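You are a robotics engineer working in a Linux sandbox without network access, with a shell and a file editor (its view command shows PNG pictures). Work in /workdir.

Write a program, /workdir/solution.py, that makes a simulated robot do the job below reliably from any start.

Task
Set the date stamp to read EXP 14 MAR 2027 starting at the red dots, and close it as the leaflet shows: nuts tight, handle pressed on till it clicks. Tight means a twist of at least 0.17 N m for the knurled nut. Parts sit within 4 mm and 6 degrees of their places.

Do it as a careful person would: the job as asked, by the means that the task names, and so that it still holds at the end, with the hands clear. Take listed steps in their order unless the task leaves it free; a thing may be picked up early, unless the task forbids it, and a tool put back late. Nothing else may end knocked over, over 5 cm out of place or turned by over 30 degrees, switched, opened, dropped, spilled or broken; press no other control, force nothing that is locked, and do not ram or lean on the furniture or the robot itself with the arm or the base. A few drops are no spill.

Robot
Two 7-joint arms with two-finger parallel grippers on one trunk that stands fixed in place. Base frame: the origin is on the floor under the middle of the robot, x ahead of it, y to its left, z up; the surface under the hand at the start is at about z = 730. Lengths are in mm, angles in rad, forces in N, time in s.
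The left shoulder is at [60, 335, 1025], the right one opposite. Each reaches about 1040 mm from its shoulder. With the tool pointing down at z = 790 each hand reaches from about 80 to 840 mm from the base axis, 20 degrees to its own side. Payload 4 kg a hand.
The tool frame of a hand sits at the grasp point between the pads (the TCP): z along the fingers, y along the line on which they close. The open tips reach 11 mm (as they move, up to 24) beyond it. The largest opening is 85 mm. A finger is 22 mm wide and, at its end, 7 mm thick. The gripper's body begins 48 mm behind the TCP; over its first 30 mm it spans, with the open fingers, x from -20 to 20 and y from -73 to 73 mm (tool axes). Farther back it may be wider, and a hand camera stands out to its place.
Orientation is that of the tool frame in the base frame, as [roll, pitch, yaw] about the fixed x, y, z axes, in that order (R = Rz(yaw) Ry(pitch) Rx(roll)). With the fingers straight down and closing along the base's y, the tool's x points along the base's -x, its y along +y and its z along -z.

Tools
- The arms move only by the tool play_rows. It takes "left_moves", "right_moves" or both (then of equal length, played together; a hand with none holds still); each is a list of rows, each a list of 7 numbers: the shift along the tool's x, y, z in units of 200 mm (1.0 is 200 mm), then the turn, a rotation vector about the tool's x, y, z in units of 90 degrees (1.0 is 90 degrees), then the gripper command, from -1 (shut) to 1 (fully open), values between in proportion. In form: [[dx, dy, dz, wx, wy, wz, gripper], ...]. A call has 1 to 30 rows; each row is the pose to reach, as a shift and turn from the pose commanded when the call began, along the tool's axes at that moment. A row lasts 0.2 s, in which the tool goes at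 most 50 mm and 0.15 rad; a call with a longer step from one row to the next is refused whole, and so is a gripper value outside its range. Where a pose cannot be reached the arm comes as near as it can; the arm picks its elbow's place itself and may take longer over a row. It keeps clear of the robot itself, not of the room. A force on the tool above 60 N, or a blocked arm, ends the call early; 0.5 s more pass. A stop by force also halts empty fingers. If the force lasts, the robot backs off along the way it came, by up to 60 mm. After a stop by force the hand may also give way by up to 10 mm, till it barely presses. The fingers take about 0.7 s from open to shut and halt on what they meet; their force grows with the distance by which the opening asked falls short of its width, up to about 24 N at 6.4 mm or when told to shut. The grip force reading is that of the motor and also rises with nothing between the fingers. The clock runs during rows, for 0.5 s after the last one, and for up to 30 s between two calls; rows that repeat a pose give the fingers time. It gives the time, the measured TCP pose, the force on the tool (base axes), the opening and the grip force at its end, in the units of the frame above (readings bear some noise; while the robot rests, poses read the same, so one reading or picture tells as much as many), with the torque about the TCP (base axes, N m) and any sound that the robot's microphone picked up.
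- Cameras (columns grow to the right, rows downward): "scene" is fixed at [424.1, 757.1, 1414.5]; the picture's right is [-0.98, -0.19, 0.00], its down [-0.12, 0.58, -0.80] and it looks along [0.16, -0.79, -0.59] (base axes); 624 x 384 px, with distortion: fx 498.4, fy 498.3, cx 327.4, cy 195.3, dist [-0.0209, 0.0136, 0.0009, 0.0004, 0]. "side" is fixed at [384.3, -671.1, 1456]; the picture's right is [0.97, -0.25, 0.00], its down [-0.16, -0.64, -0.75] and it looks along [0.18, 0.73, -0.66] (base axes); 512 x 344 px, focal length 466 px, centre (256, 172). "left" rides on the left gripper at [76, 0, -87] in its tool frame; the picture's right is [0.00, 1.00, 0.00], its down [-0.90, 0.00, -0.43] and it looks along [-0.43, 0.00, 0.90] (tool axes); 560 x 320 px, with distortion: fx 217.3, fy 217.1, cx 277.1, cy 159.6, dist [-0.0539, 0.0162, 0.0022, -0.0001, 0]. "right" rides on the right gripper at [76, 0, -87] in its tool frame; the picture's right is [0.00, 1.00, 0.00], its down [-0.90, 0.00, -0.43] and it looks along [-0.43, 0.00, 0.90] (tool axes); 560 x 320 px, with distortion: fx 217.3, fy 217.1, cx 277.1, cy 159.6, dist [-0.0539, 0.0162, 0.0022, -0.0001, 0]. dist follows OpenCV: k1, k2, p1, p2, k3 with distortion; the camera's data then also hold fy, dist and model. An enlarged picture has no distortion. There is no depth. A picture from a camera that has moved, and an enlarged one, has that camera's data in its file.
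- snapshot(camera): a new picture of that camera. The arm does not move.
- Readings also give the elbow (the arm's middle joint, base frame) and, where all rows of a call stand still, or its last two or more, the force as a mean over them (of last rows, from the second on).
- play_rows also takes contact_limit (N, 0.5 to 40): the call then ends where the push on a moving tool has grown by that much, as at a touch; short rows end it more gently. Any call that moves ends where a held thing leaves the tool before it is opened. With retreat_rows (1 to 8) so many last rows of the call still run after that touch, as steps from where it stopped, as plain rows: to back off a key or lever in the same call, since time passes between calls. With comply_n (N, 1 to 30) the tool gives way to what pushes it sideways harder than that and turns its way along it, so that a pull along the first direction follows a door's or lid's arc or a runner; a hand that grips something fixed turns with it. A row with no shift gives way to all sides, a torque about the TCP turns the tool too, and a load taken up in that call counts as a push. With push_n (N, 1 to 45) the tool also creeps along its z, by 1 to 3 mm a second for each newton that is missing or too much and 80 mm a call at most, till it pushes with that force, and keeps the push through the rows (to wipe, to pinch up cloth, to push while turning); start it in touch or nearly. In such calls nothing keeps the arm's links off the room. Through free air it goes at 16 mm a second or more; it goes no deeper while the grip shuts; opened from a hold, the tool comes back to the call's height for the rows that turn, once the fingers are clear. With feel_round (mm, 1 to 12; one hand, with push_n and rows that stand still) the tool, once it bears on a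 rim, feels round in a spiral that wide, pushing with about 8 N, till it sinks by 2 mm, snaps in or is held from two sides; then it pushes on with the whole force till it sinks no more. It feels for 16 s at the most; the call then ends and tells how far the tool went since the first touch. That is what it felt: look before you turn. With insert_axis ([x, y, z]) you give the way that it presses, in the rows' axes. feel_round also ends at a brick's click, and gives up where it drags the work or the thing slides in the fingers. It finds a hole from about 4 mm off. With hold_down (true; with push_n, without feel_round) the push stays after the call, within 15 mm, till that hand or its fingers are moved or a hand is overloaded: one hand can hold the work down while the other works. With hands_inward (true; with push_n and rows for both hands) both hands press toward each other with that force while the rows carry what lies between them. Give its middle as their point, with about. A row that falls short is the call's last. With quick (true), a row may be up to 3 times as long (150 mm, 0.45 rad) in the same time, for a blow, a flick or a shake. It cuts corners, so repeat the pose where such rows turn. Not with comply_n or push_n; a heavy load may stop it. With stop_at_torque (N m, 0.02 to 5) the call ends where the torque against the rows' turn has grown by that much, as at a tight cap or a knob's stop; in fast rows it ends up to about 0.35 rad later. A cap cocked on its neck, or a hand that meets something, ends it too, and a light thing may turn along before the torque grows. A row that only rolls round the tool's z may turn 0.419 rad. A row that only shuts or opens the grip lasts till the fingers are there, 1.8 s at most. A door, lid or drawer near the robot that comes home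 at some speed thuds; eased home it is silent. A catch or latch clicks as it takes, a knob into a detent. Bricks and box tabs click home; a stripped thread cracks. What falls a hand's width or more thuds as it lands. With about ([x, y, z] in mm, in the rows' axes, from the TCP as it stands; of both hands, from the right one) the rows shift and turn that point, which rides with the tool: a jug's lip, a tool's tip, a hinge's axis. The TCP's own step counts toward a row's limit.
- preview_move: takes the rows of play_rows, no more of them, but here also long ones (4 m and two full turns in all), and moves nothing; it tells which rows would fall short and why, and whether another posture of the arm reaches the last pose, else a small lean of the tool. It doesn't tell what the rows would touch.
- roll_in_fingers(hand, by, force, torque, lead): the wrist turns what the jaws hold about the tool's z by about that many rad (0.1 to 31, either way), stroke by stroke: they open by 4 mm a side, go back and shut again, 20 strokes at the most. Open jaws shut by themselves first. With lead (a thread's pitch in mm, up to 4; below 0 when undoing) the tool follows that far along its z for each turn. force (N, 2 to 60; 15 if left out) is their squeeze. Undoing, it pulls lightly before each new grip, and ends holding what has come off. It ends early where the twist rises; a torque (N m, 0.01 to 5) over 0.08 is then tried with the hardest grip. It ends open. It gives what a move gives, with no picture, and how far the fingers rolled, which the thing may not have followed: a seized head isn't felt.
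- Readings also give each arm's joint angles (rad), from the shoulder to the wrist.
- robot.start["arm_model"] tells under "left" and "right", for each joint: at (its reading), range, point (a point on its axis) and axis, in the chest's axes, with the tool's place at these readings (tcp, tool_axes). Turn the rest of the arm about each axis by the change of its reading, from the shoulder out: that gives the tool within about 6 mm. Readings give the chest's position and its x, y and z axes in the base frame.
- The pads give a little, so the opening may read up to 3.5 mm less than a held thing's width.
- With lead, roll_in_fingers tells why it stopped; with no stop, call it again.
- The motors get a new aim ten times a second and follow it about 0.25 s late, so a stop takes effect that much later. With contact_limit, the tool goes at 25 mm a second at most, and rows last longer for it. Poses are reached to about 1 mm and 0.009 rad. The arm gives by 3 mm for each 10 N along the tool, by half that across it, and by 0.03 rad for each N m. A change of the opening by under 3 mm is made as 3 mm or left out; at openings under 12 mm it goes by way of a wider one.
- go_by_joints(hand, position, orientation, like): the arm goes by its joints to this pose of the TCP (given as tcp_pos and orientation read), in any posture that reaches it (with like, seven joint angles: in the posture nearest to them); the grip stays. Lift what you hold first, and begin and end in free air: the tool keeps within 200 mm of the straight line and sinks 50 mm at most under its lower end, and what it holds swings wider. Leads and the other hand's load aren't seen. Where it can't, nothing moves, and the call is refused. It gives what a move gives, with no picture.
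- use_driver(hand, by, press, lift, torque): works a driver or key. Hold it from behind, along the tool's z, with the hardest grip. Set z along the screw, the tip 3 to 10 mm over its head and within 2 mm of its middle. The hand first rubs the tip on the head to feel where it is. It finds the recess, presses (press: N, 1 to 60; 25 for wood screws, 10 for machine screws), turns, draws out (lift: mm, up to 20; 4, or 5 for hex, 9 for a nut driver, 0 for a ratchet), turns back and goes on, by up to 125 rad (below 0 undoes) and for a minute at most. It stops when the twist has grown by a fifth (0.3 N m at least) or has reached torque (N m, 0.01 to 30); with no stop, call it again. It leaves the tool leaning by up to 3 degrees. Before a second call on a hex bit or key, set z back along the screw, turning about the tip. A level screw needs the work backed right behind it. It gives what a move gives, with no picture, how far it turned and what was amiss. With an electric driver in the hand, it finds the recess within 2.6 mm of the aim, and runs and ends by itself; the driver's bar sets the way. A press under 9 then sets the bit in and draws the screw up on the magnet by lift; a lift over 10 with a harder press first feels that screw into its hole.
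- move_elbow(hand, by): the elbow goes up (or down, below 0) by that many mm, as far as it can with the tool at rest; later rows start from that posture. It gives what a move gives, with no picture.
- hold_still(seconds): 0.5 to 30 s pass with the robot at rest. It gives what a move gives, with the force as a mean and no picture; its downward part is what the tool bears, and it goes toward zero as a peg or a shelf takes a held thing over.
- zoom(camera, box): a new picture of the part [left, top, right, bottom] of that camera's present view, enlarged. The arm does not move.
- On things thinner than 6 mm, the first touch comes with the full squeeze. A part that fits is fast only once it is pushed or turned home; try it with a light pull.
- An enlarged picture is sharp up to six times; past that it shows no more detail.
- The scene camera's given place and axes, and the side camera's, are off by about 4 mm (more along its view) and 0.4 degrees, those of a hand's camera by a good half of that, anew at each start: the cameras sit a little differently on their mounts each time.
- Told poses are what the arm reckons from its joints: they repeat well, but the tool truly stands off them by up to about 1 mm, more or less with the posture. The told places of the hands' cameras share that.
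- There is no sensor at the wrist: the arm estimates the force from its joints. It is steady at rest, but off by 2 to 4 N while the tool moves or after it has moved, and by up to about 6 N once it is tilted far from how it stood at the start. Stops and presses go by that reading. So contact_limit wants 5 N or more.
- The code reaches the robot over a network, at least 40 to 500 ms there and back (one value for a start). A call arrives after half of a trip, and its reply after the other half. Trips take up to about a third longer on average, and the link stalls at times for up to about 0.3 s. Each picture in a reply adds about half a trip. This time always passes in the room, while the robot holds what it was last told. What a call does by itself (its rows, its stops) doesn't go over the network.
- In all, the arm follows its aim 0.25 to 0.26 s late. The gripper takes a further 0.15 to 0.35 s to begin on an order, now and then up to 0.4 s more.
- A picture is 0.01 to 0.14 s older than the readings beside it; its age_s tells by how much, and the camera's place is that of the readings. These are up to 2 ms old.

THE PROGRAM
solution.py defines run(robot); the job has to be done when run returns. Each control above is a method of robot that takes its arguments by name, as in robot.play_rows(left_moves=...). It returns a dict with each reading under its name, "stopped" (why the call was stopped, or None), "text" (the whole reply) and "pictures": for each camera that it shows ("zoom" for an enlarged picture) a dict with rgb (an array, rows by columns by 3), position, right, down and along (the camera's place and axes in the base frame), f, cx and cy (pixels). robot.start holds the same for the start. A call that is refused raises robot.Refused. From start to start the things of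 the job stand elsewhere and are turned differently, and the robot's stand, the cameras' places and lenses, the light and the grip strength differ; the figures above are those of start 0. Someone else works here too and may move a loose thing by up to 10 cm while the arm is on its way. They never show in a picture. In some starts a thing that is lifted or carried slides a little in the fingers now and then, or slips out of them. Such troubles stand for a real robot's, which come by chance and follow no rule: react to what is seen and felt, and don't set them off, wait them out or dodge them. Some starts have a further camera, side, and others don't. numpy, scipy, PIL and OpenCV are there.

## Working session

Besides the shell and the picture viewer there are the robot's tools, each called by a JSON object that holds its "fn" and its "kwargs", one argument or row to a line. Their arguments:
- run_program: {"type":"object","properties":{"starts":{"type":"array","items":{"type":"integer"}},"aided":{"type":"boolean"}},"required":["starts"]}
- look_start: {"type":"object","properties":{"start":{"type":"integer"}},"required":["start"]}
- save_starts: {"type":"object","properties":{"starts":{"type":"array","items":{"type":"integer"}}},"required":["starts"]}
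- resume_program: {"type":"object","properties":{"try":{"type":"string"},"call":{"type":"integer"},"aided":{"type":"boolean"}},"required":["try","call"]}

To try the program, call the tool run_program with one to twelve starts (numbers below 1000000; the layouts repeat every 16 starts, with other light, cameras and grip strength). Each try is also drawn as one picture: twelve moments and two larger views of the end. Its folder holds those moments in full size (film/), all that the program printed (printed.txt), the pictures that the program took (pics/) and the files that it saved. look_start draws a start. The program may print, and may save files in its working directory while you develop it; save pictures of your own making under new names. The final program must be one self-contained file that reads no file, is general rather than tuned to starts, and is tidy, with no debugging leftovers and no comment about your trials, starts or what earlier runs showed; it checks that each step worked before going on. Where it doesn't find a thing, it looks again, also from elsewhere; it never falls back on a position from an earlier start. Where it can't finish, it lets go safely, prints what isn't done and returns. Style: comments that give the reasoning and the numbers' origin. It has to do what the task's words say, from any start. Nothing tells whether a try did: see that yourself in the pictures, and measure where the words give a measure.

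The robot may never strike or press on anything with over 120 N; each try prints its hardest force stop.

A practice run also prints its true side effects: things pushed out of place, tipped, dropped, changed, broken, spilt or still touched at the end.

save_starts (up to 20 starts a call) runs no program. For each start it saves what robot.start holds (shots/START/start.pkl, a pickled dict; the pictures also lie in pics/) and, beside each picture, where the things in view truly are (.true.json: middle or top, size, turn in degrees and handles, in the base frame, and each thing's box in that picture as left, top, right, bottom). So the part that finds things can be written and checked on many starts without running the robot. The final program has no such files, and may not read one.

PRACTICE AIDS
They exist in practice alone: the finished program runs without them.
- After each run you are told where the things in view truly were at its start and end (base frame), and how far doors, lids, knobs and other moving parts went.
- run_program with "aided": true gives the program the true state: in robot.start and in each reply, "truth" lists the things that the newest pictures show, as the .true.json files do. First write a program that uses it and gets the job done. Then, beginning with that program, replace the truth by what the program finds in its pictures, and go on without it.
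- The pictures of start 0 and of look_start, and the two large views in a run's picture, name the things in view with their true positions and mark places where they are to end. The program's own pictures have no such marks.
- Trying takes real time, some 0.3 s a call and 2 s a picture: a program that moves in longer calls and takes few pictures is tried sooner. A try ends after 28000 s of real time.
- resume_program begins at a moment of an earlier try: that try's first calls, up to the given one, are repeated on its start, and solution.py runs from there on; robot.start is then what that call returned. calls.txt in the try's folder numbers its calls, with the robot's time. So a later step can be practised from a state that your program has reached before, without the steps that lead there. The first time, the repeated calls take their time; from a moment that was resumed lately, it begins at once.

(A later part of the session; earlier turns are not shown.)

{"fn": "run_program", "kwargs": {
  "starts": [34,40,42,44,43,41,45,37,33,20,23,30],
  "aided": true
}}

```text
start 34: the program ran to its end; ended at 1937 s after 974 calls; force stops 0; side effects: none; picture: runs/020_start34/film.png
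truly, at the start (base frame, mm): expiry type block middle [513.0, -263.0, 758.0], turned -21.0 degrees; figure one type block middle [625.0, 120.0, 758.0], turned -44.0 degrees; figure four type block middle [607.0, -106.0, 758.0], turned 66.0 degrees; march type block middle [507.0, 66.0, 758.0], turned 164.0 degrees; figure two type block middle [629.0, 78.0, 758.0], turned -68.0 degrees; figure zero type block middle [508.0, -100.0, 758.0], turned -172.0 degrees; figure two type block middle [720.0, 337.0, 745.0], turned -90.0 degrees; figure seven type block middle [794.0, 208.0, 758.0], turned 53.0 degrees; brass wedge middle [496.0, -219.0, 756.0], turned -155.0 degrees; clear back plate middle [749.0, 11.0, 755.0], turned -86.0 degrees; knurled nut middle [807.0, 272.0, 748.0], turned 15.0 degrees; knurled nut middle [716.0, 197.0, 748.0], turned -115.0 degrees; stamp handle middle [714.0, -143.0, 757.0], turned 77.0 degrees; may type block middle [555.0, -140.0, 758.0], turned -95.0 degrees; figure three type block middle [645.0, -215.0, 758.0], turned -90.0 degrees; figure five type block middle [565.0, 60.0, 758.0], turned -87.0 degrees
truly, at the end (base frame, mm): expiry type block middle [588.0, -18.0, 760.0], turned 16.0 degrees; figure one type block middle [608.0, -12.0, 760.0], turned 16.0 degrees; figure four type block middle [622.0, -9.0, 760.0], turned 16.0 degrees; march type block middle [643.0, -3.0, 760.0], turned 16.0 degrees; figure two type block middle [663.0, 3.0, 760.0], turned 16.0 degrees; figure zero type block middle [677.0, 6.0, 760.0], turned 16.0 degrees; figure two type block middle [690.0, 10.0, 760.0], turned 16.0 degrees; figure seven type block middle [704.0, 14.0, 760.0], turned 16.0 degrees; brass wedge middle [718.0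, 18.0, 763.0], turned 16.0 degrees; clear back plate middle [650.0, -2.0, 790.0], turned 16.0 degrees; knurled nut middle [693.0, 116.0, 748.0], turned 23.0 degrees; knurled nut middle [592.0, -51.0, 748.0], turned -168.0 degrees; stamp handle middle [744.0, -276.0, 757.0], turned 127.0 degrees
Setback: the 2 is not where it was.
Setback: the wedge does not sit in its place.
Setback: the wedge cannot be taken where it is.
Setback: the wedge cannot be taken where it is.
Setback: the wedge does not sit in its place.
Setback: the wedge does not sit in its place.
Setback: the nut does not go into its place.
Setback: the left arm was stopped on its way.
Setback: the left arm was stopped on its way.
Setback: the nut cannot be reached: the fingers touch something.
Setback: the nut is not where it was.
Setback: turning a nut was stopped: the jaws are shut, and hold nothing.
Setback: turning a nut was stopped: the jaws are shut, and hold nothing.
Setback: turning a nut was stopped: the jaws are shut, and hold nothing.
Setback: turning a nut was stopped: the jaws are shut, and hold nothing.
Setback: turning a nut was stopped: the jaws are shut, and hold nothing.
Setback: turning a nut was stopped: the jaws are shut, and hold nothing.
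Setback: turning a nut was stopped: the jaws are shut, and hold nothing.
Setback: turning a nut was stopped: the jaws are shut, and hold nothing.
Setback: turning a nut was stopped: the jaws are shut, and hold nothing.
Setback: turning a nut was stopped: the jaws are shut, and hold nothing.
Stopped: ten tries did not do it. Not done: running it down, the second nut, running it down, tightening the nuts, the handle, pressing it home.

start 40: the program ran to its end; ended at 2136 s after 959 calls; force stops 0; side effects: none; picture: runs/020_start40/film.png
truly, at the start (base frame, mm): expiry type block middle [625.0, -116.0, 758.0], turned 45.0 degrees; figure one type block middle [503.0, 197.0, 758.0], turned 144.0 degrees; figure four type block middle [702.0, -368.0, 737.0], turned -123.0 degrees; march type block middle [792.0, 161.0, 758.0], turned 97.0 degrees; figure two type block middle [718.0, -305.0, 758.0], turned -119.0 degrees; figure zero type block middle [515.0, -165.0, 758.0], turned 154.0 degrees; figure two type block middle [498.0, 255.0, 758.0], turned -114.0 degrees; figure seven type block middle [580.0, 189.0, 758.0], turned 20.0 degrees; brass wedge middle [582.0, 69.0, 756.0], turned 156.0 degrees; clear back plate middle [790.0, -25.0, 755.0], turned -90.0 degrees; knurled nut middle [781.0, 260.0, 748.0], turned 176.0 degrees; knurled nut middle [727.0, 180.0, 748.0], turned -132.0 degrees; stamp handle middle [757.0, -255.0, 757.0], turned -28.0 degrees; figure five type block middle [565.0, 10.0, 758.0], turned -87.0 degrees; may type block middle [555.0, -190.0, 758.0], turned -95.0 degrees; stamp frame middle [695.0, -25.0, 772.0], turned -90.0 degrees
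truly, at the end (base frame, mm): expiry type block middle [696.0, 38.0, 760.0], turned -90.0 degrees; figure one type block middle [695.0, 17.0, 760.0], turned -90.0 degrees; figure four type block middle [695.0, 3.0, 760.0], turned -90.0 degrees; march type block middle [695.0, -18.0, 760.0], turned -90.0 degrees; figure two type block middle [695.0, -39.0, 760.0], turned -90.0 degrees; figure zero type block middle [695.0, -53.0, 760.0], turned -91.0 degrees; figure two type block middle [695.0, -67.0, 760.0], turned -91.0 degrees; figure seven type block middle [694.0, -81.0, 760.0], turned -90.0 degrees; brass wedge middle [695.0, -95.0, 763.0], turned -90.0 degrees; clear back plate middle [695.0, -26.0, 790.0], turned -91.0 degrees; knurled nut middle [695.0, -120.0, 793.0], turned 131.0 degrees; knurled nut middle [696.0, 68.0, 794.0], turned -155.0 degrees; stamp handle middle [621.0, 26.0, 757.0], turned 50.0 degrees
Setback: the tipped block cannot be taken where it is.
Setback: the tipped block cannot be taken where it is.
Setback: the 4 could not be got into the right grasp.
Stopped: the handle does not stand on the pin. Not done: pressing it home.

start 42: the program ran to its end; ended at 1560 s after 722 calls; force stops 0; side effects: none; picture: runs/020_start42/film.png
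truly, at the start (base frame, mm): expiry type block middle [607.0, -300.0, 746.0], turned 66.0 degrees; figure one type block middle [635.0, 311.0, 758.0], turned 81.0 degrees; figure four type block middle [605.0, -164.0, 758.0], turned -162.0 degrees; march type block middle [597.0, 178.0, 758.0], turned 130.0 degrees; figure two type block middle [632.0, 37.0, 758.0], turned 111.0 degrees; figure zero type block middle [503.0, -111.0, 758.0], turned -144.0 degrees; figure two type block middle [634.0, 107.0, 758.0], turned 123.0 degrees; figure seven type block middle [752.0, 147.0, 758.0], turned 104.0 degrees; brass wedge middle [565.0, -87.0, 756.0], turned -82.0 degrees; clear back plate middle [799.0, 80.0, 755.0], turned 89.0 degrees; knurled nut middle [817.0, 270.0, 748.0], turned 147.0 degrees; knurled nut middle [713.0, 219.0, 748.0], turned -17.0 degrees; stamp handle middle [739.0, -137.0, 757.0], turned -156.0 degrees; figure five type block middle [565.0, 60.0, 758.0], turned -87.0 degrees; may type block middle [555.0, -140.0, 758.0], turned -95.0 degrees; figure three type block middle [645.0, -215.0, 758.0], turned -90.0 degrees
truly, at the end (base frame, mm): expiry type block middle [695.0, 88.0, 760.0], turned -90.0 degrees; figure one type block middle [695.0, 67.0, 760.0], turned -90.0 degrees; figure four type block middle [695.0, 53.0, 760.0], turned -90.0 degrees; march type block middle [694.0, 32.0, 760.0], turned -90.0 degrees; figure two type block middle [694.0, 11.0, 760.0], turned -90.0 degrees; figure zero type block middle [694.0, -3.0, 760.0], turned -91.0 degrees; figure two type block middle [694.0, -17.0, 760.0], turned -91.0 degrees; figure seven type block middle [694.0, -31.0, 760.0], turned -91.0 degrees; brass wedge middle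 [694.0, -46.0, 763.0], turned -90.0 degrees; clear back plate middle [695.0, 24.0, 790.0], turned 89.0 degrees; knurled nut middle [694.0, -70.0, 793.0], turned 125.0 degrees; knurled nut middle [696.0, 118.0, 794.0], turned -30.0 degrees; stamp handle middle [696.0, 24.0, 823.0], turned -139.0 degrees
Stopped: the handle does not stand on the pin. Not done: pressing it home.

start 44: the program ran to its end; ended at 1379 s after 651 calls; force stops 0; side effects: none; picture: runs/020_start44/film.png
truly, at the start (base frame, mm): expiry type block middle [669.0, -75.0, 758.0], turned -38.0 degrees; figure one type block middle [347.0, -9.0, 758.0], turned 160.0 degrees; figure four type block middle [465.0, 12.0, 758.0], turned -79.0 degrees; march type block middle [651.0, -124.0, 758.0], turned -137.0 degrees; figure two type block middle [884.0, 68.0, 758.0], turned -46.0 degrees; figure zero type block middle [512.0, -175.0, 758.0], turned -35.0 degrees; figure two type block middle [445.0, 88.0, 758.0], turned -31.0 degrees; figure seven type block middle [373.0, -118.0, 758.0], turned 34.0 degrees; brass wedge middle [834.0, -100.0, 756.0], turned 155.0 degrees; clear back plate middle [625.0, 90.0, 755.0], turned 0.0 degrees; knurled nut middle [367.0, 120.0, 748.0], turned -59.0 degrees; knurled nut middle [394.0, 47.0, 748.0], turned -175.0 degrees; stamp handle middle [853.0, 24.0, 757.0], turned 159.0 degrees; leaflet middle [625.0, 234.0, 875.0], turned 0.0 degrees; figure five type block middle [590.0, -135.0, 758.0], turned 3.0 degrees; green work board middle [625.0, 70.0, 740.0], turned 0.0 degrees
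truly, at the end (base frame, mm): expiry type block middle [562.0, -5.0, 760.0], turned 0.0 degrees; figure one type block middle [583.0, -5.0, 760.0], turned 0.0 degrees; figure four type block middle [597.0, -5.0, 760.0], turned 0.0 degrees; march type block middle [618.0, -6.0, 760.0], turned 0.0 degrees; figure two type block middle [667.0, -6.0, 760.0], turned -1.0 degrees; figure zero type block middle [653.0, -6.0, 760.0], turned 0.0 degrees; figure two type block middle [639.0, -6.0, 760.0], turned 0.0 degrees; figure seven type block middle [681.0, -6.0, 760.0], turned 0.0 degrees; brass wedge middle [695.0, -6.0, 763.0], turned 180.0 degrees; clear back plate middle [626.0, -5.0, 790.0], turned -1.0 degrees; knurled nut middle [720.0, -6.0, 793.0], turned -59.0 degrees; knurled nut middle [532.0, -5.0, 794.0], turned 161.0 degrees; stamp handle middle [627.0, -5.0, 823.0], turned 61.0 degrees; door lever middle [39.0, 522.0, 1021.0], turned to -0.0 degrees (shut 0.0, open 40.0)
truly, parts that move: door lever turns from 0 (shut) to 40 (open) degrees: -0 at the start, -0 to -0 on the way, -0 at the end
Stopped: the handle does not stand on the pin. Not done: pressing it home.

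start 43: the program ran to its end; ended at 1569 s after 740 calls; force stops 0; side effects: none; picture: runs/020_start43/film.png
truly, at the start (base frame, mm): expiry type block middle [450.0, -133.0, 758.0], turned 115.0 degrees; figure one type block middle [344.0, 95.0, 758.0], turned 50.0 degrees; figure four type block middle [342.0, -126.0, 758.0], turned 77.0 degrees; march type block middle [501.0, -128.0, 758.0], turned -121.0 degrees; figure two type block middle [729.0, -133.0, 758.0], turned 39.0 degrees; figure zero type block middle [376.0, 8.0, 758.0], turned 136.0 degrees; figure two type block middle [479.0, 96.0, 758.0], turned 147.0 degrees; figure seven type block middle [597.0, -112.0, 758.0], turned 58.0 degrees; brass wedge middle [878.0, -80.0, 756.0], turned -84.0 degrees; clear back plate middle [575.0, 140.0, 755.0], turned 0.0 degrees; knurled nut middle [294.0, 131.0, 748.0], turned 105.0 degrees; knurled nut middle [417.0, 130.0, 748.0], turned -117.0 degrees; stamp handle middle [793.0, 113.0, 757.0], turned 161.0 degrees; leaflet middle [575.0, 284.0, 875.0], turned 0.0 degrees; green work board middle [575.0, 120.0, 740.0], turned 0.0 degrees; stamp frame middle [575.0, 45.0, 772.0], turned 0.0 degrees
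truly, at the end (base frame, mm): expiry type block middle [512.0, 46.0, 760.0], turned 0.0 degrees; figure one type block middle [533.0, 46.0, 760.0], turned 0.0 degrees; figure four type block middle [547.0, 45.0, 760.0], turned 0.0 degrees; march type block middle [568.0, 46.0, 760.0], turned 0.0 degrees; figure two type block middle [617.0, 45.0, 760.0], turned -1.0 degrees; figure zero type block middle [603.0, 45.0, 760.0], turned 0.0 degrees; figure two type block middle [589.0, 45.0, 760.0], turned 0.0 degrees; figure seven type block middle [631.0, 45.0, 760.0], turned -1.0 degrees; brass wedge middle [647.0, 45.0, 763.0], turned 180.0 degrees; clear back plate middle [576.0, 46.0, 790.0], turned -1.0 degrees; knurled nut middle [670.0, 45.0, 793.0], turned 116.0 degrees; knurled nut middle [482.0, 46.0, 794.0], turned -125.0 degrees; stamp handle middle [549.0, -52.0, 757.0], turned -106.0 degrees; leaflet middle [575.0, 284.0, 875.0], turned 0.0 degrees; door lever middle [-12.0, 572.0, 1021.0], turned to -0.0 degrees (shut 0.0, open 40.0)
truly, parts that move: door lever turns from 0 (shut) to 40 (open) degrees: -0 at the start, -0 to -0 on the way, -0 at the end
Setback: the 1 left the fingers.
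Setback: the 0 does not sit in its place.
Stopped: the handle does not stand on the pin. Not done: pressing it home.

start 41: the program ran to its end; ended at 1578 s after 891 calls; force stops 0; side effects: none; picture: runs/020_start41/film.png
truly, at the start (base frame, mm): expiry type block middle [651.0, -209.0, 758.0], turned 25.0 degrees; figure one type block middle [574.0, 73.0, 758.0], turned -59.0 degrees; figure four type block middle [711.0, -189.0, 758.0], turned 6.0 degrees; march type block middle [633.0, 217.0, 758.0], turned -165.0 degrees; figure two type block middle [526.0, -201.0, 758.0], turned -42.0 degrees; figure zero type block middle [537.0, -7.0, 758.0], turned -63.0 degrees; figure two type block middle [707.0, 229.0, 758.0], turned 100.0 degrees; figure seven type block middle [585.0, 342.0, 758.0], turned 79.0 degrees; brass wedge middle [728.0, -126.0, 756.0], turned -178.0 degrees; clear back plate middle [774.0, 75.0, 755.0], turned -89.0 degrees; knurled nut middle [727.0, 361.0, 748.0], turned 153.0 degrees; knurled nut middle [718.0, 300.0, 748.0], turned -120.0 degrees; stamp handle middle [779.0, -140.0, 757.0], turned -132.0 degrees; may type block middle [555.0, -90.0, 758.0], turned -95.0 degrees; figure five type block middle [565.0, 110.0, 758.0], turned -87.0 degrees; figure three type block middle [645.0, -165.0, 758.0], turned -90.0 degrees
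truly, at the end (base frame, mm): expiry type block middle [695.0, 140.0, 760.0], turned -90.0 degrees; figure one type block middle [695.0, 119.0, 760.0], turned -90.0 degrees; figure four type block middle [695.0, 105.0, 760.0], turned -90.0 degrees; march type block middle [694.0, 84.0, 760.0], turned -90.0 degrees; figure two type block middle [694.0, 35.0, 760.0], turned -90.0 degrees; figure zero type block middle [695.0, 49.0, 760.0], turned -90.0 degrees; figure two type block middle [694.0, 63.0, 760.0], turned -90.0 degrees; figure seven type block middle [705.0, 210.0, 753.0], turned 92.0 degrees; brass wedge middle [728.0, -126.0, 756.0], turned -178.0 degrees; clear back plate middle [774.0, 75.0, 755.0], turned -89.0 degrees; knurled nut middle [727.0, 361.0, 748.0], turned 153.0 degrees; knurled nut middle [718.0, 300.0, 748.0], turned -120.0 degrees; stamp handle middle [779.0, -140.0, 757.0], turned -132.0 degrees
Setback: the 7 left the fingers.
Setback: the tipped block left the fingers.
Setback: the tipped block cannot be taken where it is.
Setback: the tipped block cannot be taken where it is.
Setback: the tipped block cannot be taken where it is.
Setback: the tipped block cannot be taken where it is.
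Setback: the tipped block cannot be taken where it is.
Setback: the tipped block cannot be taken where it is.
Stopped: no 7 was found. Not done: the block 7, the wedge, the plate, the first nut, running it down, the second nut, running it down, tightening the nuts, the handle, pressing it home.

start 45: the program ran to its end; ended at 1765 s after 753 calls; force stops 0; side effects: none; picture: runs/020_start45/film.png
truly, at the start (base frame, mm): expiry type block middle [597.0, 27.0, 758.0], turned 9.0 degrees; figure one type block middle [724.0, 136.0, 758.0], turned -80.0 degrees; figure four type block middle [542.0, -133.0, 758.0], turned 76.0 degrees; march type block middle [707.0, 175.0, 758.0], turned 100.0 degrees; figure two type block middle [692.0, -259.0, 758.0], turned -99.0 degrees; figure zero type block middle [511.0, -222.0, 758.0], turned 174.0 degrees; figure two type block middle [567.0, -53.0, 758.0], turned 37.0 degrees; figure seven type block middle [632.0, -180.0, 758.0], turned -110.0 degrees; brass wedge middle [569.0, 119.0, 756.0], turned 168.0 degrees; clear back plate middle [799.0, -266.0, 755.0], turned -89.0 degrees; knurled nut middle [761.0, 177.0, 748.0], turned 133.0 degrees; knurled nut middle [788.0, 96.0, 748.0], turned 110.0 degrees; stamp handle middle [738.0, -299.0, 757.0], turned 156.0 degrees; may type block middle [555.0, -290.0, 758.0], turned -95.0 degrees; figure five type block middle [565.0, -90.0, 758.0], turned -87.0 degrees; figure three type block middle [645.0, -365.0, 758.0], turned -90.0 degrees
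truly, at the end (base frame, mm): expiry type block middle [696.0, -62.0, 760.0], turned -90.0 degrees; figure one type block middle [696.0, -83.0, 760.0], turned -90.0 degrees; figure four type block middle [696.0, -97.0, 760.0], turned -90.0 degrees; march type block middle [695.0, -118.0, 760.0], turned -91.0 degrees; figure two type block middle [695.0, -139.0, 760.0], turned -91.0 degrees; figure zero type block middle [694.0, -153.0, 760.0], turned -91.0 degrees; figure two type block middle [695.0, -168.0, 760.0], turned -90.0 degrees; figure seven type block middle [694.0, -182.0, 760.0], turned -90.0 degrees; brass wedge middle [695.0, -196.0, 763.0], turned -91.0 degrees; clear back plate middle [695.0, -125.0, 790.0], turned -91.0 degrees; knurled nut middle [694.0, -220.0, 793.0], turned 105.0 degrees; knurled nut middle [696.0, -32.0, 794.0], turned 92.0 degrees; stamp handle middle [696.0, -126.0, 823.0], turned 138.0 degrees
Setback: the wedge has moved.
Setback: the handle does not go into its place.
Stopped: the handle does not stand on the pin. Not done: pressing it home.

start 37: the program ran to its end; ended at 1633 s after 741 calls; force stops 0; side effects: none; picture: runs/020_start37/film.png
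truly, at the start (base frame, mm): expiry type block middle [605.0, 16.0, 758.0], turned -95.0 degrees; figure one type block middle [717.0, 120.0, 758.0], turned 144.0 degrees; figure four type block middle [651.0, -42.0, 758.0], turned -161.0 degrees; march type block middle [608.0, 208.0, 758.0], turned 74.0 degrees; figure two type block middle [498.0, -310.0, 758.0], turned -131.0 degrees; figure zero type block middle [715.0, -179.0, 758.0], turned -107.0 degrees; figure two type block middle [628.0, 67.0, 758.0], turned 89.0 degrees; figure seven type block middle [512.0, -15.0, 758.0], turned 167.0 degrees; brass wedge middle [497.0, -266.0, 756.0], turned 54.0 degrees; clear back plate middle [790.0, -25.0, 755.0], turned -90.0 degrees; knurled nut middle [725.0, 274.0, 748.0], turned 64.0 degrees; knurled nut middle [736.0, 173.0, 748.0], turned 25.0 degrees; stamp handle middle [711.0, -239.0, 757.0], turned 56.0 degrees; may type block middle [555.0, -190.0, 758.0], turned -95.0 degrees; figure three type block middle [645.0, -265.0, 758.0], turned -90.0 degrees; figure five type block middle [565.0, 10.0, 758.0], turned -87.0 degrees
truly, at the end (base frame, mm): expiry type block middle [695.0, 39.0, 760.0], turned -90.0 degrees; figure one type block middle [695.0, 18.0, 760.0], turned -90.0 degrees; figure four type block middle [695.0, 4.0, 760.0], turned -90.0 degrees; march type block middle [694.0, -17.0, 760.0], turned -91.0 degrees; figure two type block middle [695.0, -66.0, 760.0], turned -91.0 degrees; figure zero type block middle [694.0, -52.0, 760.0], turned -91.0 degrees; figure two type block middle [695.0, -38.0, 760.0], turned -91.0 degrees; figure seven type block middle [695.0, -80.0, 760.0], turned -91.0 degrees; brass wedge middle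 [695.0, -94.0, 763.0], turned 90.0 degrees; clear back plate middle [695.0, -24.0, 790.0], turned -91.0 degrees; knurled nut middle [694.0, -119.0, 793.0], turned 15.0 degrees; knurled nut middle [696.0, 69.0, 794.0], turned 5.0 degrees; stamp handle middle [696.0, -24.0, 823.0], turned 52.0 degrees
Setback: the wedge does not sit in its place.
Setback: the wedge cannot be taken where it is.
Stopped: the handle does not stand on the pin. Not done: pressing it home.

start 33: the program ran to its end; ended at 1900 s after 860 calls; force stops 0; side effects: none; picture: runs/020_start33/film.png
truly, at the start (base frame, mm): expiry type block middle [622.0, -56.0, 758.0], turned -158.0 degrees; figure one type block middle [623.0, 222.0, 758.0], turned 58.0 degrees; figure four type block middle [782.0, 224.0, 758.0], turned -84.0 degrees; march type block middle [571.0, 200.0, 758.0], turned -47.0 degrees; figure two type block middle [742.0, -30.0, 758.0], turned -9.0 degrees; figure zero type block middle [607.0, 23.0, 758.0], turned -148.0 degrees; figure two type block middle [613.0, 74.0, 758.0], turned 50.0 degrees; figure seven type block middle [559.0, 280.0, 758.0], turned 32.0 degrees; brass wedge middle [511.0, 125.0, 756.0], turned 118.0 degrees; clear back plate middle [790.0, 75.0, 755.0], turned -90.0 degrees; knurled nut middle [709.0, 316.0, 748.0], turned -179.0 degrees; knurled nut middle [745.0, 245.0, 748.0], turned -90.0 degrees; stamp handle middle [703.0, -163.0, 757.0], turned -149.0 degrees; may type block middle [555.0, -90.0, 758.0], turned -95.0 degrees; figure three type block middle [645.0, -165.0, 758.0], turned -90.0 degrees; figure five type block middle [565.0, 110.0, 758.0], turned -87.0 degrees
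truly, at the end (base frame, mm): expiry type block middle [695.0, 138.0, 760.0], turned -90.0 degrees; figure one type block middle [696.0, 117.0, 760.0], turned -90.0 degrees; figure four type block middle [695.0, 103.0, 760.0], turned -90.0 degrees; march type block middle [695.0, 82.0, 760.0], turned -90.0 degrees; figure two type block middle [695.0, 33.0, 760.0], turned -90.0 degrees; figure zero type block middle [695.0, 47.0, 760.0], turned -90.0 degrees; figure two type block middle [695.0, 61.0, 760.0], turned -90.0 degrees; figure seven type block middle [695.0, 19.0, 760.0], turned -90.0 degrees; brass wedge middle [694.0, 4.0, 763.0], turned -90.0 degrees; clear back plate middle [695.0, 74.0, 790.0], turned -91.0 degrees; knurled nut middle [694.0, -19.0, 793.0], turned 159.0 degrees; knurled nut middle [696.0, 169.0, 794.0], turned -101.0 degrees; stamp handle middle [788.0, 49.0, 757.0], turned 67.0 degrees
Setback: the MAR does not sit in its place.
Setback: the wedge does not sit in its place.
Setback: the wedge cannot be taken where it is.
Setback: the wedge left the fingers.
Stopped: the handle does not stand on the pin. Not done: pressing it home.

start 20: the program ran to its end; ended at 1608 s after 798 calls; force stops 0; side effects: none; picture: runs/020_start20/film.png
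truly, at the start (base frame, mm): expiry type block middle [793.0, -115.0, 758.0], turned -163.0 degrees; figure one type block middle [298.0, -142.0, 758.0], turned -145.0 degrees; figure four type block middle [505.0, -85.0, 758.0], turned 70.0 degrees; march type block middle [449.0, -126.0, 758.0], turned 177.0 degrees; figure two type block middle [763.0, 48.0, 758.0], turned -112.0 degrees; figure zero type block middle [668.0, 90.0, 758.0], turned 123.0 degrees; figure two type block middle [632.0, -46.0, 758.0], turned 81.0 degrees; figure seven type block middle [333.0, 48.0, 758.0], turned -88.0 degrees; brass wedge middle [739.0, -137.0, 756.0], turned -171.0 degrees; clear back plate middle [575.0, 140.0, 755.0], turned 0.0 degrees; knurled nut middle [314.0, 191.0, 748.0], turned 148.0 degrees; knurled nut middle [411.0, 60.0, 748.0], turned 68.0 degrees; stamp handle middle [739.0, 101.0, 757.0], turned -155.0 degrees; leaflet middle [575.0, 284.0, 875.0], turned 0.0 degrees; figure five type block middle [540.0, -85.0, 758.0], turned 3.0 degrees; green work board middle [575.0, 120.0, 740.0], turned 0.0 degrees
truly, at the end (base frame, mm): expiry type block middle [512.0, 46.0, 760.0], turned 0.0 degrees; figure one type block middle [533.0, 46.0, 760.0], turned 0.0 degrees; figure four type block middle [547.0, 46.0, 760.0], turned 0.0 degrees; march type block middle [568.0, 45.0, 760.0], turned 0.0 degrees; figure two type block middle [617.0, 44.0, 760.0], turned 0.0 degrees; figure zero type block middle [603.0, 45.0, 760.0], turned 0.0 degrees; figure two type block middle [589.0, 45.0, 760.0], turned 0.0 degrees; figure seven type block middle [631.0, 44.0, 760.0], turned 0.0 degrees; brass wedge middle [647.0, 44.0, 763.0], turned 0.0 degrees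; clear back plate middle [576.0, 46.0, 790.0], turned 0.0 degrees; knurled nut middle [670.0, 45.0, 793.0], turned -101.0 degrees; knurled nut middle [482.0, 46.0, 794.0], turned 74.0 degrees; stamp handle middle [576.0, 46.0, 822.0], turned -31.0 degrees; leaflet middle [575.0, 284.0, 875.0], turned 0.0 degrees; door lever middle [-12.0, 572.0, 1021.0], turned to -0.0 degrees (shut 0.0, open 40.0)
truly, parts that move: door lever turns from 0 (shut) to 40 (open) degrees: -0 at the start, -0 to -0 on the way, -0 at the end
Setback: the handle does not go into its place.
The stamp is set to EXP 14 MAR 2027 and closed.

start 23: the program ran to its end; ended at 1839 s after 793 calls; force stops 0; side effects: none; picture: runs/020_start23/film.png
truly, at the start (base frame, mm): expiry type block middle [500.0, -111.0, 758.0], turned -58.0 degrees; figure one type block middle [614.0, 44.0, 758.0], turned -41.0 degrees; figure four type block middle [798.0, 136.0, 758.0], turned -38.0 degrees; march type block middle [595.0, 133.0, 758.0], turned -9.0 degrees; figure two type block middle [743.0, -169.0, 758.0], turned -2.0 degrees; figure zero type block middle [704.0, -157.0, 758.0], turned -179.0 degrees; figure two type block middle [499.0, 33.0, 758.0], turned 38.0 degrees; figure seven type block middle [639.0, 141.0, 758.0], turned -20.0 degrees; brass wedge middle [654.0, 214.0, 756.0], turned 50.0 degrees; clear back plate middle [790.0, -25.0, 755.0], turned -90.0 degrees; knurled nut middle [724.0, 222.0, 748.0], turned 75.0 degrees; knurled nut middle [748.0, 71.0, 748.0], turned -7.0 degrees; stamp handle middle [751.0, -260.0, 757.0], turned 124.0 degrees; may type block middle [555.0, -190.0, 758.0], turned -95.0 degrees; figure three type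 block middle [645.0, -265.0, 758.0], turned -90.0 degrees; figure five type block middle [565.0, 10.0, 758.0], turned -87.0 degrees
truly, at the end (base frame, mm): expiry type block middle [695.0, 38.0, 760.0], turned -90.0 degrees; figure one type block middle [695.0, 17.0, 760.0], turned -90.0 degrees; figure four type block middle [695.0, 3.0, 760.0], turned -90.0 degrees; march type block middle [695.0, -18.0, 760.0], turned -90.0 degrees; figure two type block middle [695.0, -39.0, 760.0], turned -90.0 degrees; figure zero type block middle [695.0, -53.0, 760.0], turned -90.0 degrees; figure two type block middle [695.0, -67.0, 760.0], turned -90.0 degrees; figure seven type block middle [695.0, -81.0, 760.0], turned -90.0 degrees; brass wedge middle [695.0, -95.0, 763.0], turned -90.0 degrees; clear back plate middle [695.0, -26.0, 790.0], turned -91.0 degrees; knurled nut middle [695.0, -120.0, 793.0], turned 35.0 degrees; knurled nut middle [696.0, 68.0, 794.0], turned -30.0 degrees; stamp handle middle [695.0, -26.0, 822.0], turned -149.0 degrees
Setback: the handle left the fingers.
The stamp is set to EXP 14 MAR 2027 and closed.

start 30: the program ran to its end; ended at 6558 s after 2617 calls; force stops 0; side effects: none; picture: runs/020_start30/film.png
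truly, at the start (base frame, mm): expiry type block middle [787.0, -149.0, 758.0], turned -12.0 degrees; figure one type block middle [682.0, 273.0, 758.0], turned -5.0 degrees; figure four type block middle [499.0, 10.0, 758.0], turned 113.0 degrees; march type block middle [637.0, 39.0, 758.0], turned -27.0 degrees; figure two type block middle [562.0, 77.0, 758.0], turned -21.0 degrees; figure zero type block middle [504.0, 223.0, 758.0], turned -23.0 degrees; figure two type block middle [741.0, 158.0, 758.0], turned -122.0 degrees; figure seven type block middle [711.0, 354.0, 758.0], turned 29.0 degrees; brass wedge middle [712.0, -206.0, 756.0], turned -129.0 degrees; clear back plate middle [790.0, 75.0, 755.0], turned -90.0 degrees; knurled nut middle [727.0, 261.0, 748.0], turned -20.0 degrees; knurled nut middle [743.0, 212.0, 748.0], turned -155.0 degrees; stamp handle middle [724.0, -161.0, 757.0], turned -53.0 degrees; figure five type block middle [565.0, 110.0, 758.0], turned -87.0 degrees; may type block middle [555.0, -90.0, 758.0], turned -95.0 degrees; figure three type block middle [645.0, -165.0, 758.0], turned -90.0 degrees
truly, at the end (base frame, mm): expiry type block middle [696.0, 139.0, 760.0], turned -90.0 degrees; figure one type block middle [695.0, 118.0, 760.0], turned -90.0 degrees; figure four type block middle [695.0, 104.0, 760.0], turned -90.0 degrees; march type block middle [695.0, 83.0, 760.0], turned -90.0 degrees; figure two type block middle [695.0, 62.0, 760.0], turned -90.0 degrees; figure zero type block middle [695.0, 48.0, 760.0], turned -90.0 degrees; figure two type block middle [695.0, 34.0, 760.0], turned -91.0 degrees; figure seven type block middle [694.0, 20.0, 760.0], turned -90.0 degrees; brass wedge middle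 [695.0, 5.0, 763.0], turned -91.0 degrees; clear back plate middle [695.0, 75.0, 790.0], turned -91.0 degrees; knurled nut middle [694.0, -19.0, 793.0], turned -37.0 degrees; knurled nut middle [696.0, 169.0, 794.0], turned -159.0 degrees; stamp handle middle [795.0, 54.0, 757.0], turned 94.0 degrees
Setback: the 2 left the fingers.
Setback: the tipped block has moved.
Setback: the tipped block has moved.
Setback: the tipped block cannot be taken where it is.
Setback: the tipped block cannot be taken where it is.
Setback: the 2 could not be got into the right grasp.
Setback: the 2 could not be got into the right grasp.
Setback: the 2 could not be got into the right grasp.
Setback: the 2 could not be got into the right grasp.
Setback: the 2 could not be got into the right grasp.
Setback: the wedge is not where it was.
Setback: the wedge does not sit in its place.
Setback: the wedge does not sit in its place.
Setback: the nut left the fingers.
Stopped: the handle does not stand on the pin. Not done: pressing it home.
```

```bash
cd /workdir && for s in 42 44 37; do echo "== $s"; grep -n "== done 15" -A 200 runs/020_start$s/log.txt | cut -c1-210 | tail -n 34; done 2>/dev/null | head -120; cat lg.py
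```

```text
== 42
866-  [687] 1526.9 go_by_joints right  p[369.7, -400.1, 1170.3] F[-1.3, 1.0, 0.4] T[0.11, -0.16, -0.04] w52.5 g0.1 
867-  [688] 1529.9 go_by_joints left  p[531.8, 145.0, 858.5] F[1.8, 0.0, -1.3] T[0.04, 0.16, 0.02] w51.5 g0.2 
868-  [689] picture left f815.1
869-seen (array([ 0.43, -1.54,  0.  ]), np.float64(4.52), np.float64(0.79))
870-  [690] 1531.2 play_rows left  p[531.4, 145.6, 829.1] F[2.0, -0.2, -1.8] T[0.01, 0.12, 0.05] w51.5 g0.1 
871-  [691] 1532.8 play_rows left {'contact_limit': 8.0} p[532.6, 144.5, 809.3] F[1.3, -1.5, -2.1] T[0.15, -0.06, 0.05] w51.5 g0.1 
872-  [692] picture left f607.8
873-seen (array([-0.43,  0.22,  0.  ]), np.float64(-6.59), np.float64(0.77))
874-  [693] 1533.9 play_rows left  p[531.8, 143.7, 809.3] F[0.7, -1.2, -0.5] T[0.2, -0.05, 0.07] w51.5 g0.0 
875-  [694] 1535.3 play_rows left  p[531.9, 143.8, 809.4] F[0.5, -0.3, 0.3] T[0.1, -0.09, 0.07] w34.7 g39.2 
876-  [695] picture left f613.8
877-  [696] 1537.1 play_rows left  p[531.2, 143.8, 859.2] F[1.6, -0.9, -2.8] T[0.16, 0.04, -0.01] w34.7 g39.7 
878-  [697] 1541.2 go_by_joints left  p[694.6, 25.5, 903.7] F[2.0, -1.0, -2.8] T[0.18, 0.14, 0.05] w34.7 g40.0 
879-  [698] picture left f613.8
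880-held (array([-0.14, -1.03,  0.  ]), array([0., 0., 0.]), np.float64(0.78))
881-  [699] picture left f431.4
882-local [ 0.12 -0.51  0.  ] 0.95
883-  [700] 1543.1 play_rows left {'contact_limit': 8.0} p[694.9, 24.5, 883.5] F[2.3, -0.4, -2.8] T[0.1, 0.17, 0.09] w34.7 g39.7 
884-  [701] 1544.1 play_rows left {'contact_limit': 8.0} p[694.9, 24.1, 878.2] F[0.5, -1.6, -2.4] T[0.19, -0.06, 0.03] w34.7 g39.8 
885-  [702] 1544.9 play_rows left {'contact_limit': 8.0} p[694.8, 24.1, 872.6] F[1.5, 1.1, -4.1] T[-0.15, 0.07, 0.03] w34.7 g39.9 
886-  [703] 1546.9 play_rows left {'contact_limit': 8.0} p[695.3, 23.5, 855.2] F[0.5, 1.0, 2.0] T[-0.21, -0.07, -0.02] w34.7 g39.6 
887-seat [0.54 0.49 1.3 ] [0. 0. 0.]
888-  [704] 1548.3 play_rows left  p[694.8, 24.0, 852.7] F[0.3, -0.6, -1.7] T[0.15, -0.1, -0.01] w44.0 g0.1 
889-  [705] 1549.5 play_rows left  p[695.0, 23.7, 901.2] F[2.3, 1.6, -3.9] T[-0.13, 0.16, 0.05] w44.0 g0.0 
890-== done 16 at call 705
891-  [706] 1551.1 play_rows left  p[694.6, 23.8, 902.5] F[1.2, 0.9, -3.0] T[-0.1, -0.02, -0.03] w0.0 g31.6 
892-  [707] 1552.4 go_by_joints left  p[693.8, 26.4, 905.6] F[1.8, 0.2, -1.1] T[0.07, 0.13, -0.05] w0.0 g32.2 
893-over left (0, 0, 95.5) 2
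894-  [708] picture left f359.5
895-local [ 0.28 -0.62  0.  ] 0.97
896-  [709] 1553.6 play_rows left  p[694.7, 25.3, 888.3] F[1.0, 0.4, -0.7] T[-0.07, 0.04, -0.03] w0.0 g31.9 
897-  [710] 1555.6 play_rows left {'contact_limit': 8.0} p[695.1, 24.7, 880.2] F[2.1, -0.5, 5.8] T[0.12, 0.31, 0.07] w0.0 g32.0 
898-  [711] 1556.8 play_rows left  p[694.5, 25.3, 900.3] F[0.6, -0.3, -1.6] T[0.02, -0.13, -0.05] w0.0 g32.2 
899-  [712] 1560.4 go_by_joints left  p[369.6, 400.4, 1169.9] F[2.6, -1.0, 0.0] T[0.3, 0.18, -0.01] w0.0 g31.8 
== 44
782-seen (array([-0.16,  0.1 ,  0.  ]), np.float64(-3.4), np.float64(0.82))
783-  [627] 1348.8 play_rows right  p[383.7, -168.6, 833.7] F[-0.3, -1.3, 1.1] T[0.27, 0.15, -0.11] w52.5 g0.1 
784-  [628] 1350.4 play_rows right {'contact_limit': 8.0} p[383.7, -167.9, 813.2] F[-0.4, -1.3, 0.9] T[0.23, 0.15, -0.1] w52.5 g0.1 
785-  [629] picture right f649.9
786-seen (array([-0.66,  0.02,  0.  ]), np.float64(-3.47), np.float64(0.78))
787-  [630] 1352.2 play_rows right  p[383.7, -167.8, 813.5] F[-0.6, -1.2, 1.3] T[0.24, 0.16, -0.1] w35.1 g41.2 
788-  [631] picture right f649.9
789-  [632] 1354.0 play_rows right  p[384.2, -168.2, 864.0] F[-0.8, -1.2, 2.2] T[0.27, 0.08, -0.11] w35.1 g41.0 
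790-  [633] 1357.9 go_by_joints right  p[624.9, -6.0, 908.2] F[-0.3, -1.8, 2.2] T[0.37, -0.05, 0.05] w35.1 g40.9 
791-  [634] picture right f649.9
792-held (array([-0.85,  0.77,  0.  ]), array([0., 0., 0.]), np.float64(0.79))
793-  [635] picture right f452.7
794-local [ 0.04 -0.04  0.  ] 0.61
795-  [636] 1359.7 play_rows right {'contact_limit': 8.0} p[624.4, -5.5, 888.0] F[0.3, -1.1, 1.3] T[0.3, 0.11, 0.0] w35.1 g40.5 
796-  [637] 1360.5 play_rows right {'contact_limit': 8.0} p[624.7, -5.1, 882.3] F[-0.1, -1.4, 2.4] T[0.27, 0.01, -0.05] w35.1 g40.9 
797-  [638] 1361.2 play_rows right {'contact_limit': 8.0} p[623.9, -6.1, 877.3] F[0.0, -0.9, 1.1] T[0.2, 0.15, -0.09] w35.1 g40.9 
798-  [639] 1362.7 play_rows right {'contact_limit': 8.0} p[624.5, -6.0, 874.3] F[-0.1, -1.3, 2.5] T[0.26, 0.0, -0.03] w35.1 g40.9 stopped in row 4 (right hand): the force on the tool changed by as much as was 
799-seat [ 0.14 -0.45 16.3 ] [0. 0. 0.]
800-  [640] 1363.4 play_rows right  p[624.1, -6.1, 880.1] F[-0.5, -1.5, 1.1] T[0.28, 0.02, -0.15] w35.1 g41.1 
801-  [641] 1364.2 play_rows right {'contact_limit': 8.0} p[625.3, -5.3, 877.0] F[-0.4, -1.6, 1.2] T[0.31, -0.03, -0.1] w35.1 g41.0 
802-  [642] 1366.1 play_rows right {'contact_limit': 8.0} p[626.4, -5.0, 859.3] F[-1.2, -2.1, 5.2] T[0.27, 0.03, -0.15] w35.1 g40.6 
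803-seat [0.84 0.54 1.3 ] [1.2 0.  0. ]
804-  [643] 1367.9 play_rows right  p[626.4, -5.2, 859.5] F[-0.5, -2.1, 0.5] T[0.32, 0.08, -0.12] w44.4 g0.1 
805-  [644] 1369.1 play_rows right  p[625.1, -5.4, 905.8] F[0.0, -2.4, 0.7] T[0.42, 0.13, -0.18] w44.4 g0.1 
806-== done 16 at call 644
807-  [645] 1370.8 play_rows right  p[625.4, -5.4, 906.2] F[0.2, -2.4, 1.7] T[0.4, 0.17, -0.21] w0.0 g33.4 
808-  [646] 1371.6 go_by_joints right  p[625.4, -6.0, 906.1] F[-0.1, -2.3, 1.6] T[0.37, 0.08, -0.22] w0.0 g32.7 
809-over right (0, 0, 95.5) 0
810-  [647] picture right f374.3
811-local [-0.44  0.56  0.  ] 0.68
812-  [648] 1372.8 play_rows right  p[624.1, -5.6, 886.3] F[0.9, -2.8, 2.7] T[0.47, 0.18, -0.15] w0.0 g33.2 
813-  [649] 1374.5 play_rows right {'contact_limit': 8.0} p[625.2, -4.4, 880.5] F[-0.1, -3.6, 9.4] T[0.5, 0.14, -0.07] w0.0 g30.8 
814-  [650] 1375.7 play_rows right  p[624.8, -5.3, 900.5] F[-1.1, -2.4, 1.5] T[0.49, -0.1, -0.11] w0.0 g32.7 
815-  [651] 1378.8 go_by_joints right  p[369.9, -399.9, 1170.8] F[0.1, -0.9, 0.2] T[0.18, -0.03, -0.01] w0.0 g33.1 
== 37
887-  [713] 1599.1 play_rows right  p[370.1, -400.1, 1170.3] F[1.0, -1.0, 1.0] T[0.15, 0.1, 0.1] w52.5 g0.0 
888-  [714] 1602.5 go_by_joints left  p[369.6, 399.7, 1170.5] F[0.5, -1.6, -0.5] T[0.19, 0.16, 0.09] w52.5 g0.1 
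889-  [715] 1605.5 go_by_joints right  p[534.5, -64.4, 864.6] F[1.0, -1.6, 0.0] T[0.2, 0.12, 0.15] w52.5 g0.1 
890-  [716] picture right f846.3
891-seen (array([-0.64, -2.3 ,  0.  ]), np.float64(-0.11), np.float64(0.74))
892-  [717] 1606.9 play_rows right  p[532.7, -67.7, 834.2] F[-0.3, -2.7, 0.6] T[0.42, -0.09, 0.27] w51.9 g0.0 
893-  [718] 1608.2 play_rows right {'contact_limit': 8.0} p[534.6, -66.4, 815.0] F[1.1, -1.6, -0.3] T[0.17, 0.18, 0.17] w51.9 g0.1 
894-  [719] picture right f637.2
895-seen (array([0.18, 0.61, 0.  ]), np.float64(0.47), np.float64(0.71))
896-  [720] 1610.3 play_rows right  p[534.7, -66.5, 815.5] F[1.2, -1.7, -0.2] T[0.17, 0.2, 0.17] w34.8 g39.6 
897-  [721] picture right f643.7
898-  [722] 1611.9 play_rows right  p[534.8, -66.3, 865.3] F[0.9, -0.8, -1.1] T[0.07, 0.16, 0.05] w34.8 g39.3 
899-  [723] 1615.1 go_by_joints right  p[693.7, -25.9, 909.6] F[1.2, -0.9, -0.8] T[0.12, 0.16, 0.05] w34.8 g39.4 
900-  [724] picture right f643.7
901-held (array([0.51, 0.42, 0.  ]), array([0., 0., 0.]), np.float64(0.74))
902-  [725] picture right f452.9
903-local [0.37 0.37 0.  ] 0.88
904-  [726] 1616.8 play_rows right {'contact_limit': 8.0} p[693.8, -24.9, 889.6] F[1.9, -1.2, -0.9] T[0.15, 0.29, 0.21] w34.8 g39.2 
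905-  [727] 1617.6 play_rows right {'contact_limit': 8.0} p[693.8, -25.4, 884.1] F[1.6, -1.1, -0.5] T[0.18, 0.24, 0.19] w34.8 g39.4 
906-  [728] 1618.4 play_rows right {'contact_limit': 8.0} p[693.6, -24.6, 878.4] F[0.8, -1.8, 0.2] T[0.29, 0.03, 0.14] w34.8 g39.2 
907-  [729] 1620.3 play_rows right {'contact_limit': 8.0} p[694.0, -25.0, 861.8] F[-1.1, -1.4, 2.7] T[0.25, -0.1, 0.07] w34.8 g39.3 
908-seat [-0.09  0.18  1.79] [0. 0. 0.]
909-  [730] 1621.7 play_rows right  p[693.8, -25.4, 859.5] F[0.9, -1.9, 0.1] T[0.28, 0.08, 0.01] w44.1 g0.0 
910-  [731] 1622.9 play_rows right  p[691.8, -25.8, 908.6] F[0.8, -0.7, -1.5] T[0.14, 0.09, 0.11] w44.1 g0.2 
911-== done 16 at call 731
912-  [732] 1624.4 play_rows right  p[692.3, -25.9, 908.8] F[1.1, -0.1, -0.3] T[0.06, 0.14, 0.03] w0.0 g31.8 
913-  [733] 1625.5 go_by_joints right  p[694.4, -25.7, 906.9] F[0.8, 0.1, 0.7] T[-0.03, 0.05, 0.13] w0.0 g32.0 
914-over right (0, 0, 95.5) 2
915-  [734] picture right f365.8
916-local [0.17 0.63 0.  ] 0.84
917-  [735] 1626.4 play_rows right  p[693.7, -25.0, 888.9] F[-0.2, -1.2, -0.2] T[0.2, -0.07, 0.05] w0.0 g32.2 
918-  [736] 1628.4 play_rows right {'contact_limit': 8.0} p[694.7, -24.9, 881.0] F[-0.9, -1.5, 7.1] T[0.01, 0.03, 0.07] w0.0 g32.5 
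919-  [737] 1629.5 play_rows right  p[693.8, -25.2, 900.1] F[0.8, -1.7, 0.5] T[0.27, 0.07, -0.03] w0.0 g32.4 
920-  [738] 1633.2 go_by_joints right  p[369.7, -400.0, 1170.7] F[0.5, -1.5, -0.6] T[0.34, 0.12, 0.02] w0.0 g32.3 
import sys,re
# lg.py RUN [from [to]] [-v]: the log, without call lines unless -v
a=[x for x in sys.argv[1:] if x!='-v']; v='-v' in sys.argv
lo=int(a[1]) if len(a)>1 else 0; hi=int(a[2]) if len(a)>2 else 10**9; n=0
for l in open(f'/workdir/runs/{a[0]}/log.txt'):
    m=re.match(r'  \[(\d+)\]',l)
    if m: n=int(m[1])
    if lo<=n<=hi and (v or not m) and not l.startswith('cal '):
        l=re.sub(r'np\.float\d+\(([^)]*)\)|array\((\[[^]]*\])\)',lambda k:k[1] or k[2],l.strip()); l=re.sub(r' +',' ',l).replace(', ',',').replace('[ ','[').replace(' ]',']').replace(' ,',',')
        print((l if m else f'{n}: {l}')[:420])
```

```bash
cd /workdir && for s in 42 44 43 45 37 33 20 23 30 40; do echo "== $s"; grep "^probe\|^rolled" runs/020_start$s/log.txt | cut -c1-170; done | head -80
```

```text
== 42
rolled -94.0 12.566 2.0 
rolled -94.0 12.566 4.0 
rolled -94.0 6.283 5.0 
rolled 94.0 12.566 2.0 
rolled 94.0 12.566 4.0 
rolled 94.0 6.283 5.0 
probe 94.0 0.1 122.0 353 128.0 the twist at the wrist rose to the torqu
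probe -94.0 0.1 -21.0 144 168.0 the twist at the wrist rose to the torqu
probe 94.0 0.2 128.0 2 128.0 the twist at the wrist rose to the torqu
probe -94.0 0.2 169.0 47 115.0 the twist at the wrist rose to the torqu
probe 94.0 0.3 127.0 2 127.0 the twist at the wrist rose to the torqu
probe -94.0 0.3 115.0 144 -29.0 the twist at the wrist rose to the torqu
probe 94.0 0.3 127.0 1 127.0 the twist at the wrist rose to the torqu
probe -94.0 0.3 -29.0 11 -30.0 the twist at the wrist rose to the torqu
probe 94.0 0.4 127.0 2 127.0 the twist at the wrist rose to the torqu
probe -94.0 0.4 -30.0 1 -30.0 the twist at the wrist rose to the torqu
probe 94.0 rows 39.6 127.0 0.04 0.05 0.4@127.0 0.51@126.0 0.44@126.0 0.35@126.0 0.28@126.0 0.21@126.0 0.1 126.0
probe -94.0 rows 39.9 -30.0 0.0 0.03 0.07@-30.0 0.4@-30.0 0.61@-30.0 0.49@-30.0 0.37@-30.0 0.3@-30.0 0.07 -30.0
probe 94.0 rows 39.4 126.0 0.01 0.1 0.25@126.0 0.51@126.0 0.47@126.0 0.38@125.0 0.28@125.0 0.22@125.0 0.11 125.0
probe -94.0 rows 39.1 -30.0 0.08 0.0 0.18@-30.0 0.41@-30.0 0.63@-30.0 0.4@-30.0 0.32@-30.0 0.32@-30.0 0.08 -30.0
== 44
rolled -94.0 12.566 2.0 
rolled -94.0 12.566 4.0 
rolled -94.0 6.283 5.0 
rolled 94.0 12.566 2.0 
rolled 94.0 12.566 4.0 
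rolled 94.0 6.283 5.0 
probe 94.0 0.1 -83.0 311 -57.0 the twist at the wrist rose to the torqu
probe -94.0 0.1 162.0 135 19.0 the twist at the wrist rose to the torqu
probe 94.0 0.2 -57.0 2 -57.0 the twist at the wrist rose to the torqu
probe -94.0 0.2 20.0 191 -158.0 the twist at the wrist rose to the torqu
probe 94.0 0.3 -57.0 2 -57.0 the twist at the wrist rose to the torqu
probe -94.0 0.3 -158.0 2 -162.0 the twist at the wrist rose to the torqu
probe 94.0 0.3 -57.0 1 -57.0 the twist at the wrist rose to the torqu
probe -94.0 0.3 -162.0 23 -176.0 the twist at the wrist rose to the torqu
probe 94.0 0.4 -57.0 11 -58.0 the twist at the wrist rose to the torqu
probe -94.0 0.4 -176.0 17 161.0 the twist at the wrist rose to the torqu
probe 94.0 rows 40.7 -58.0 -0.03 -0.03 0.1@-58.0 0.25@-58.0 0.49@-58.0 0.29@-58.0 0.3@-59.0 0.22@-59.0 -0.02 -58.0
probe -94.0 rows 40.4 161.0 -0.13 -0.08 0.05@161.0 -0.08@161.0 0.06@161.0 0.45@161.0 0.33@161.0 0.24@161.0 -0.11 161.0
probe 94.0 rows 40.8 -58.0 0.02 -0.09 0.04@-59.0 0.08@-59.0 0.42@-59.0 0.36@-59.0 0.32@-59.0 0.18@-59.0 -0.09 -59.0
probe -94.0 rows 41.0 161.0 -0.1 -0.01 0.14@161.0 -0.13@161.0 0.12@161.0 0.47@161.0 0.35@161.0 0.25@161.0 -0.13 161.0
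== 43
rolled -94.0 12.566 2.0 
rolled -94.0 12.566 4.0 
rolled -94.0 6.283 5.0 
rolled 94.0 12.566 2.0 
rolled 94.0 12.566 4.0 
rolled 94.0 6.283 5.0 
probe 94.0 0.1 118.0 351 121.0 the twist at the wrist rose to the torqu
probe -94.0 0.1 -126.0 149 73.0 the twist at the wrist rose to the torqu
probe 94.0 0.2 120.0 1 118.0 the twist at the wrist rose to the torqu
probe -94.0 0.2 74.0 45 28.0 the twist at the wrist rose to the torqu
probe 94.0 0.3 117.0 2 117.0 the twist at the wrist rose to the torqu
probe -94.0 0.3 28.0 170 -125.0 the twist at the wrist rose to the torqu
probe 94.0 0.3 117.0 2 117.0 the twist at the wrist rose to the torqu
probe -94.0 0.3 -125.0 17 -125.0 the twist at the wrist rose to the torqu
probe 94.0 0.4 117.0 2 117.0 the twist at the wrist rose to the torqu
probe -94.0 0.4 -125.0 21 -125.0 the twist at the wrist rose to the torqu
probe 94.0 rows 33.8 117.0 0.02 -0.03 0.58@117.0 0.35@116.0 0.32@116.0 0.24@116.0 0.19@116.0 -0.04@116.0 -0.1 116.0
probe -94.0 rows 33.4 -125.0 0.08 0.07 0.2@-125.0 0.1@-125.0 0.12@-125.0 0.45@-125.0 0.39@-125.0 0.2@-125.0 -0.13 -125.0
probe 94.0 rows 33.5 116.0 -0.1 -0.13 0.38@116.0 0.39@116.0 0.14@116.0 0.18@116.0 0.08@116.0 -0.07@116.0 -0.13 116.0
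probe -94.0 rows 33.7 -125.0 0.0 -0.08 0.2@-125.0 0.1@-125.0 0.13@-125.0 0.48@-125.0 0.38@-125.0 0.22@-125.0 -0.16 -125.0
== 45
rolled -94.0 12.566 2.0 
rolled -94.0 12.566 4.0 
rolled -94.0 6.283 5.0 
rolled 94.0 12.566 2.0 
rolled 94.0 12.566 4.0 
rolled 94.0 6.283 5.0 
probe 94.0 0.1 95.0 312 108.0 the twist at the wrist rose to the torqu
probe -94.0 0.1 96.0 132 -53.0 the twist at the wrist rose to the torqu
probe 94.0 0.2 108.0 2 107.0 the twist at the wrist rose to the torqu
probe -94.0 0.2 -53.0 161 153.0 the twist at the wrist rose to the torqu
probe 94.0 0.3 107.0 1 107.0 the twist at the wrist rose to the torqu
probe -94.0 0.3 152.0 23 145.0 the twist at the wrist rose to the torqu
probe 94.0 0.3 107.0 2 107.0 the twist at the wrist rose to the torqu
probe -94.0 0.3 145.0 1 133.0 the twist at the wrist rose to the torqu
probe 94.0 0.4 107.0 2 107.0 the twist at the wrist rose to the torqu
probe -94.0 0.4 134.0 17 107.0 the twist at the wrist rose to the torqu
```

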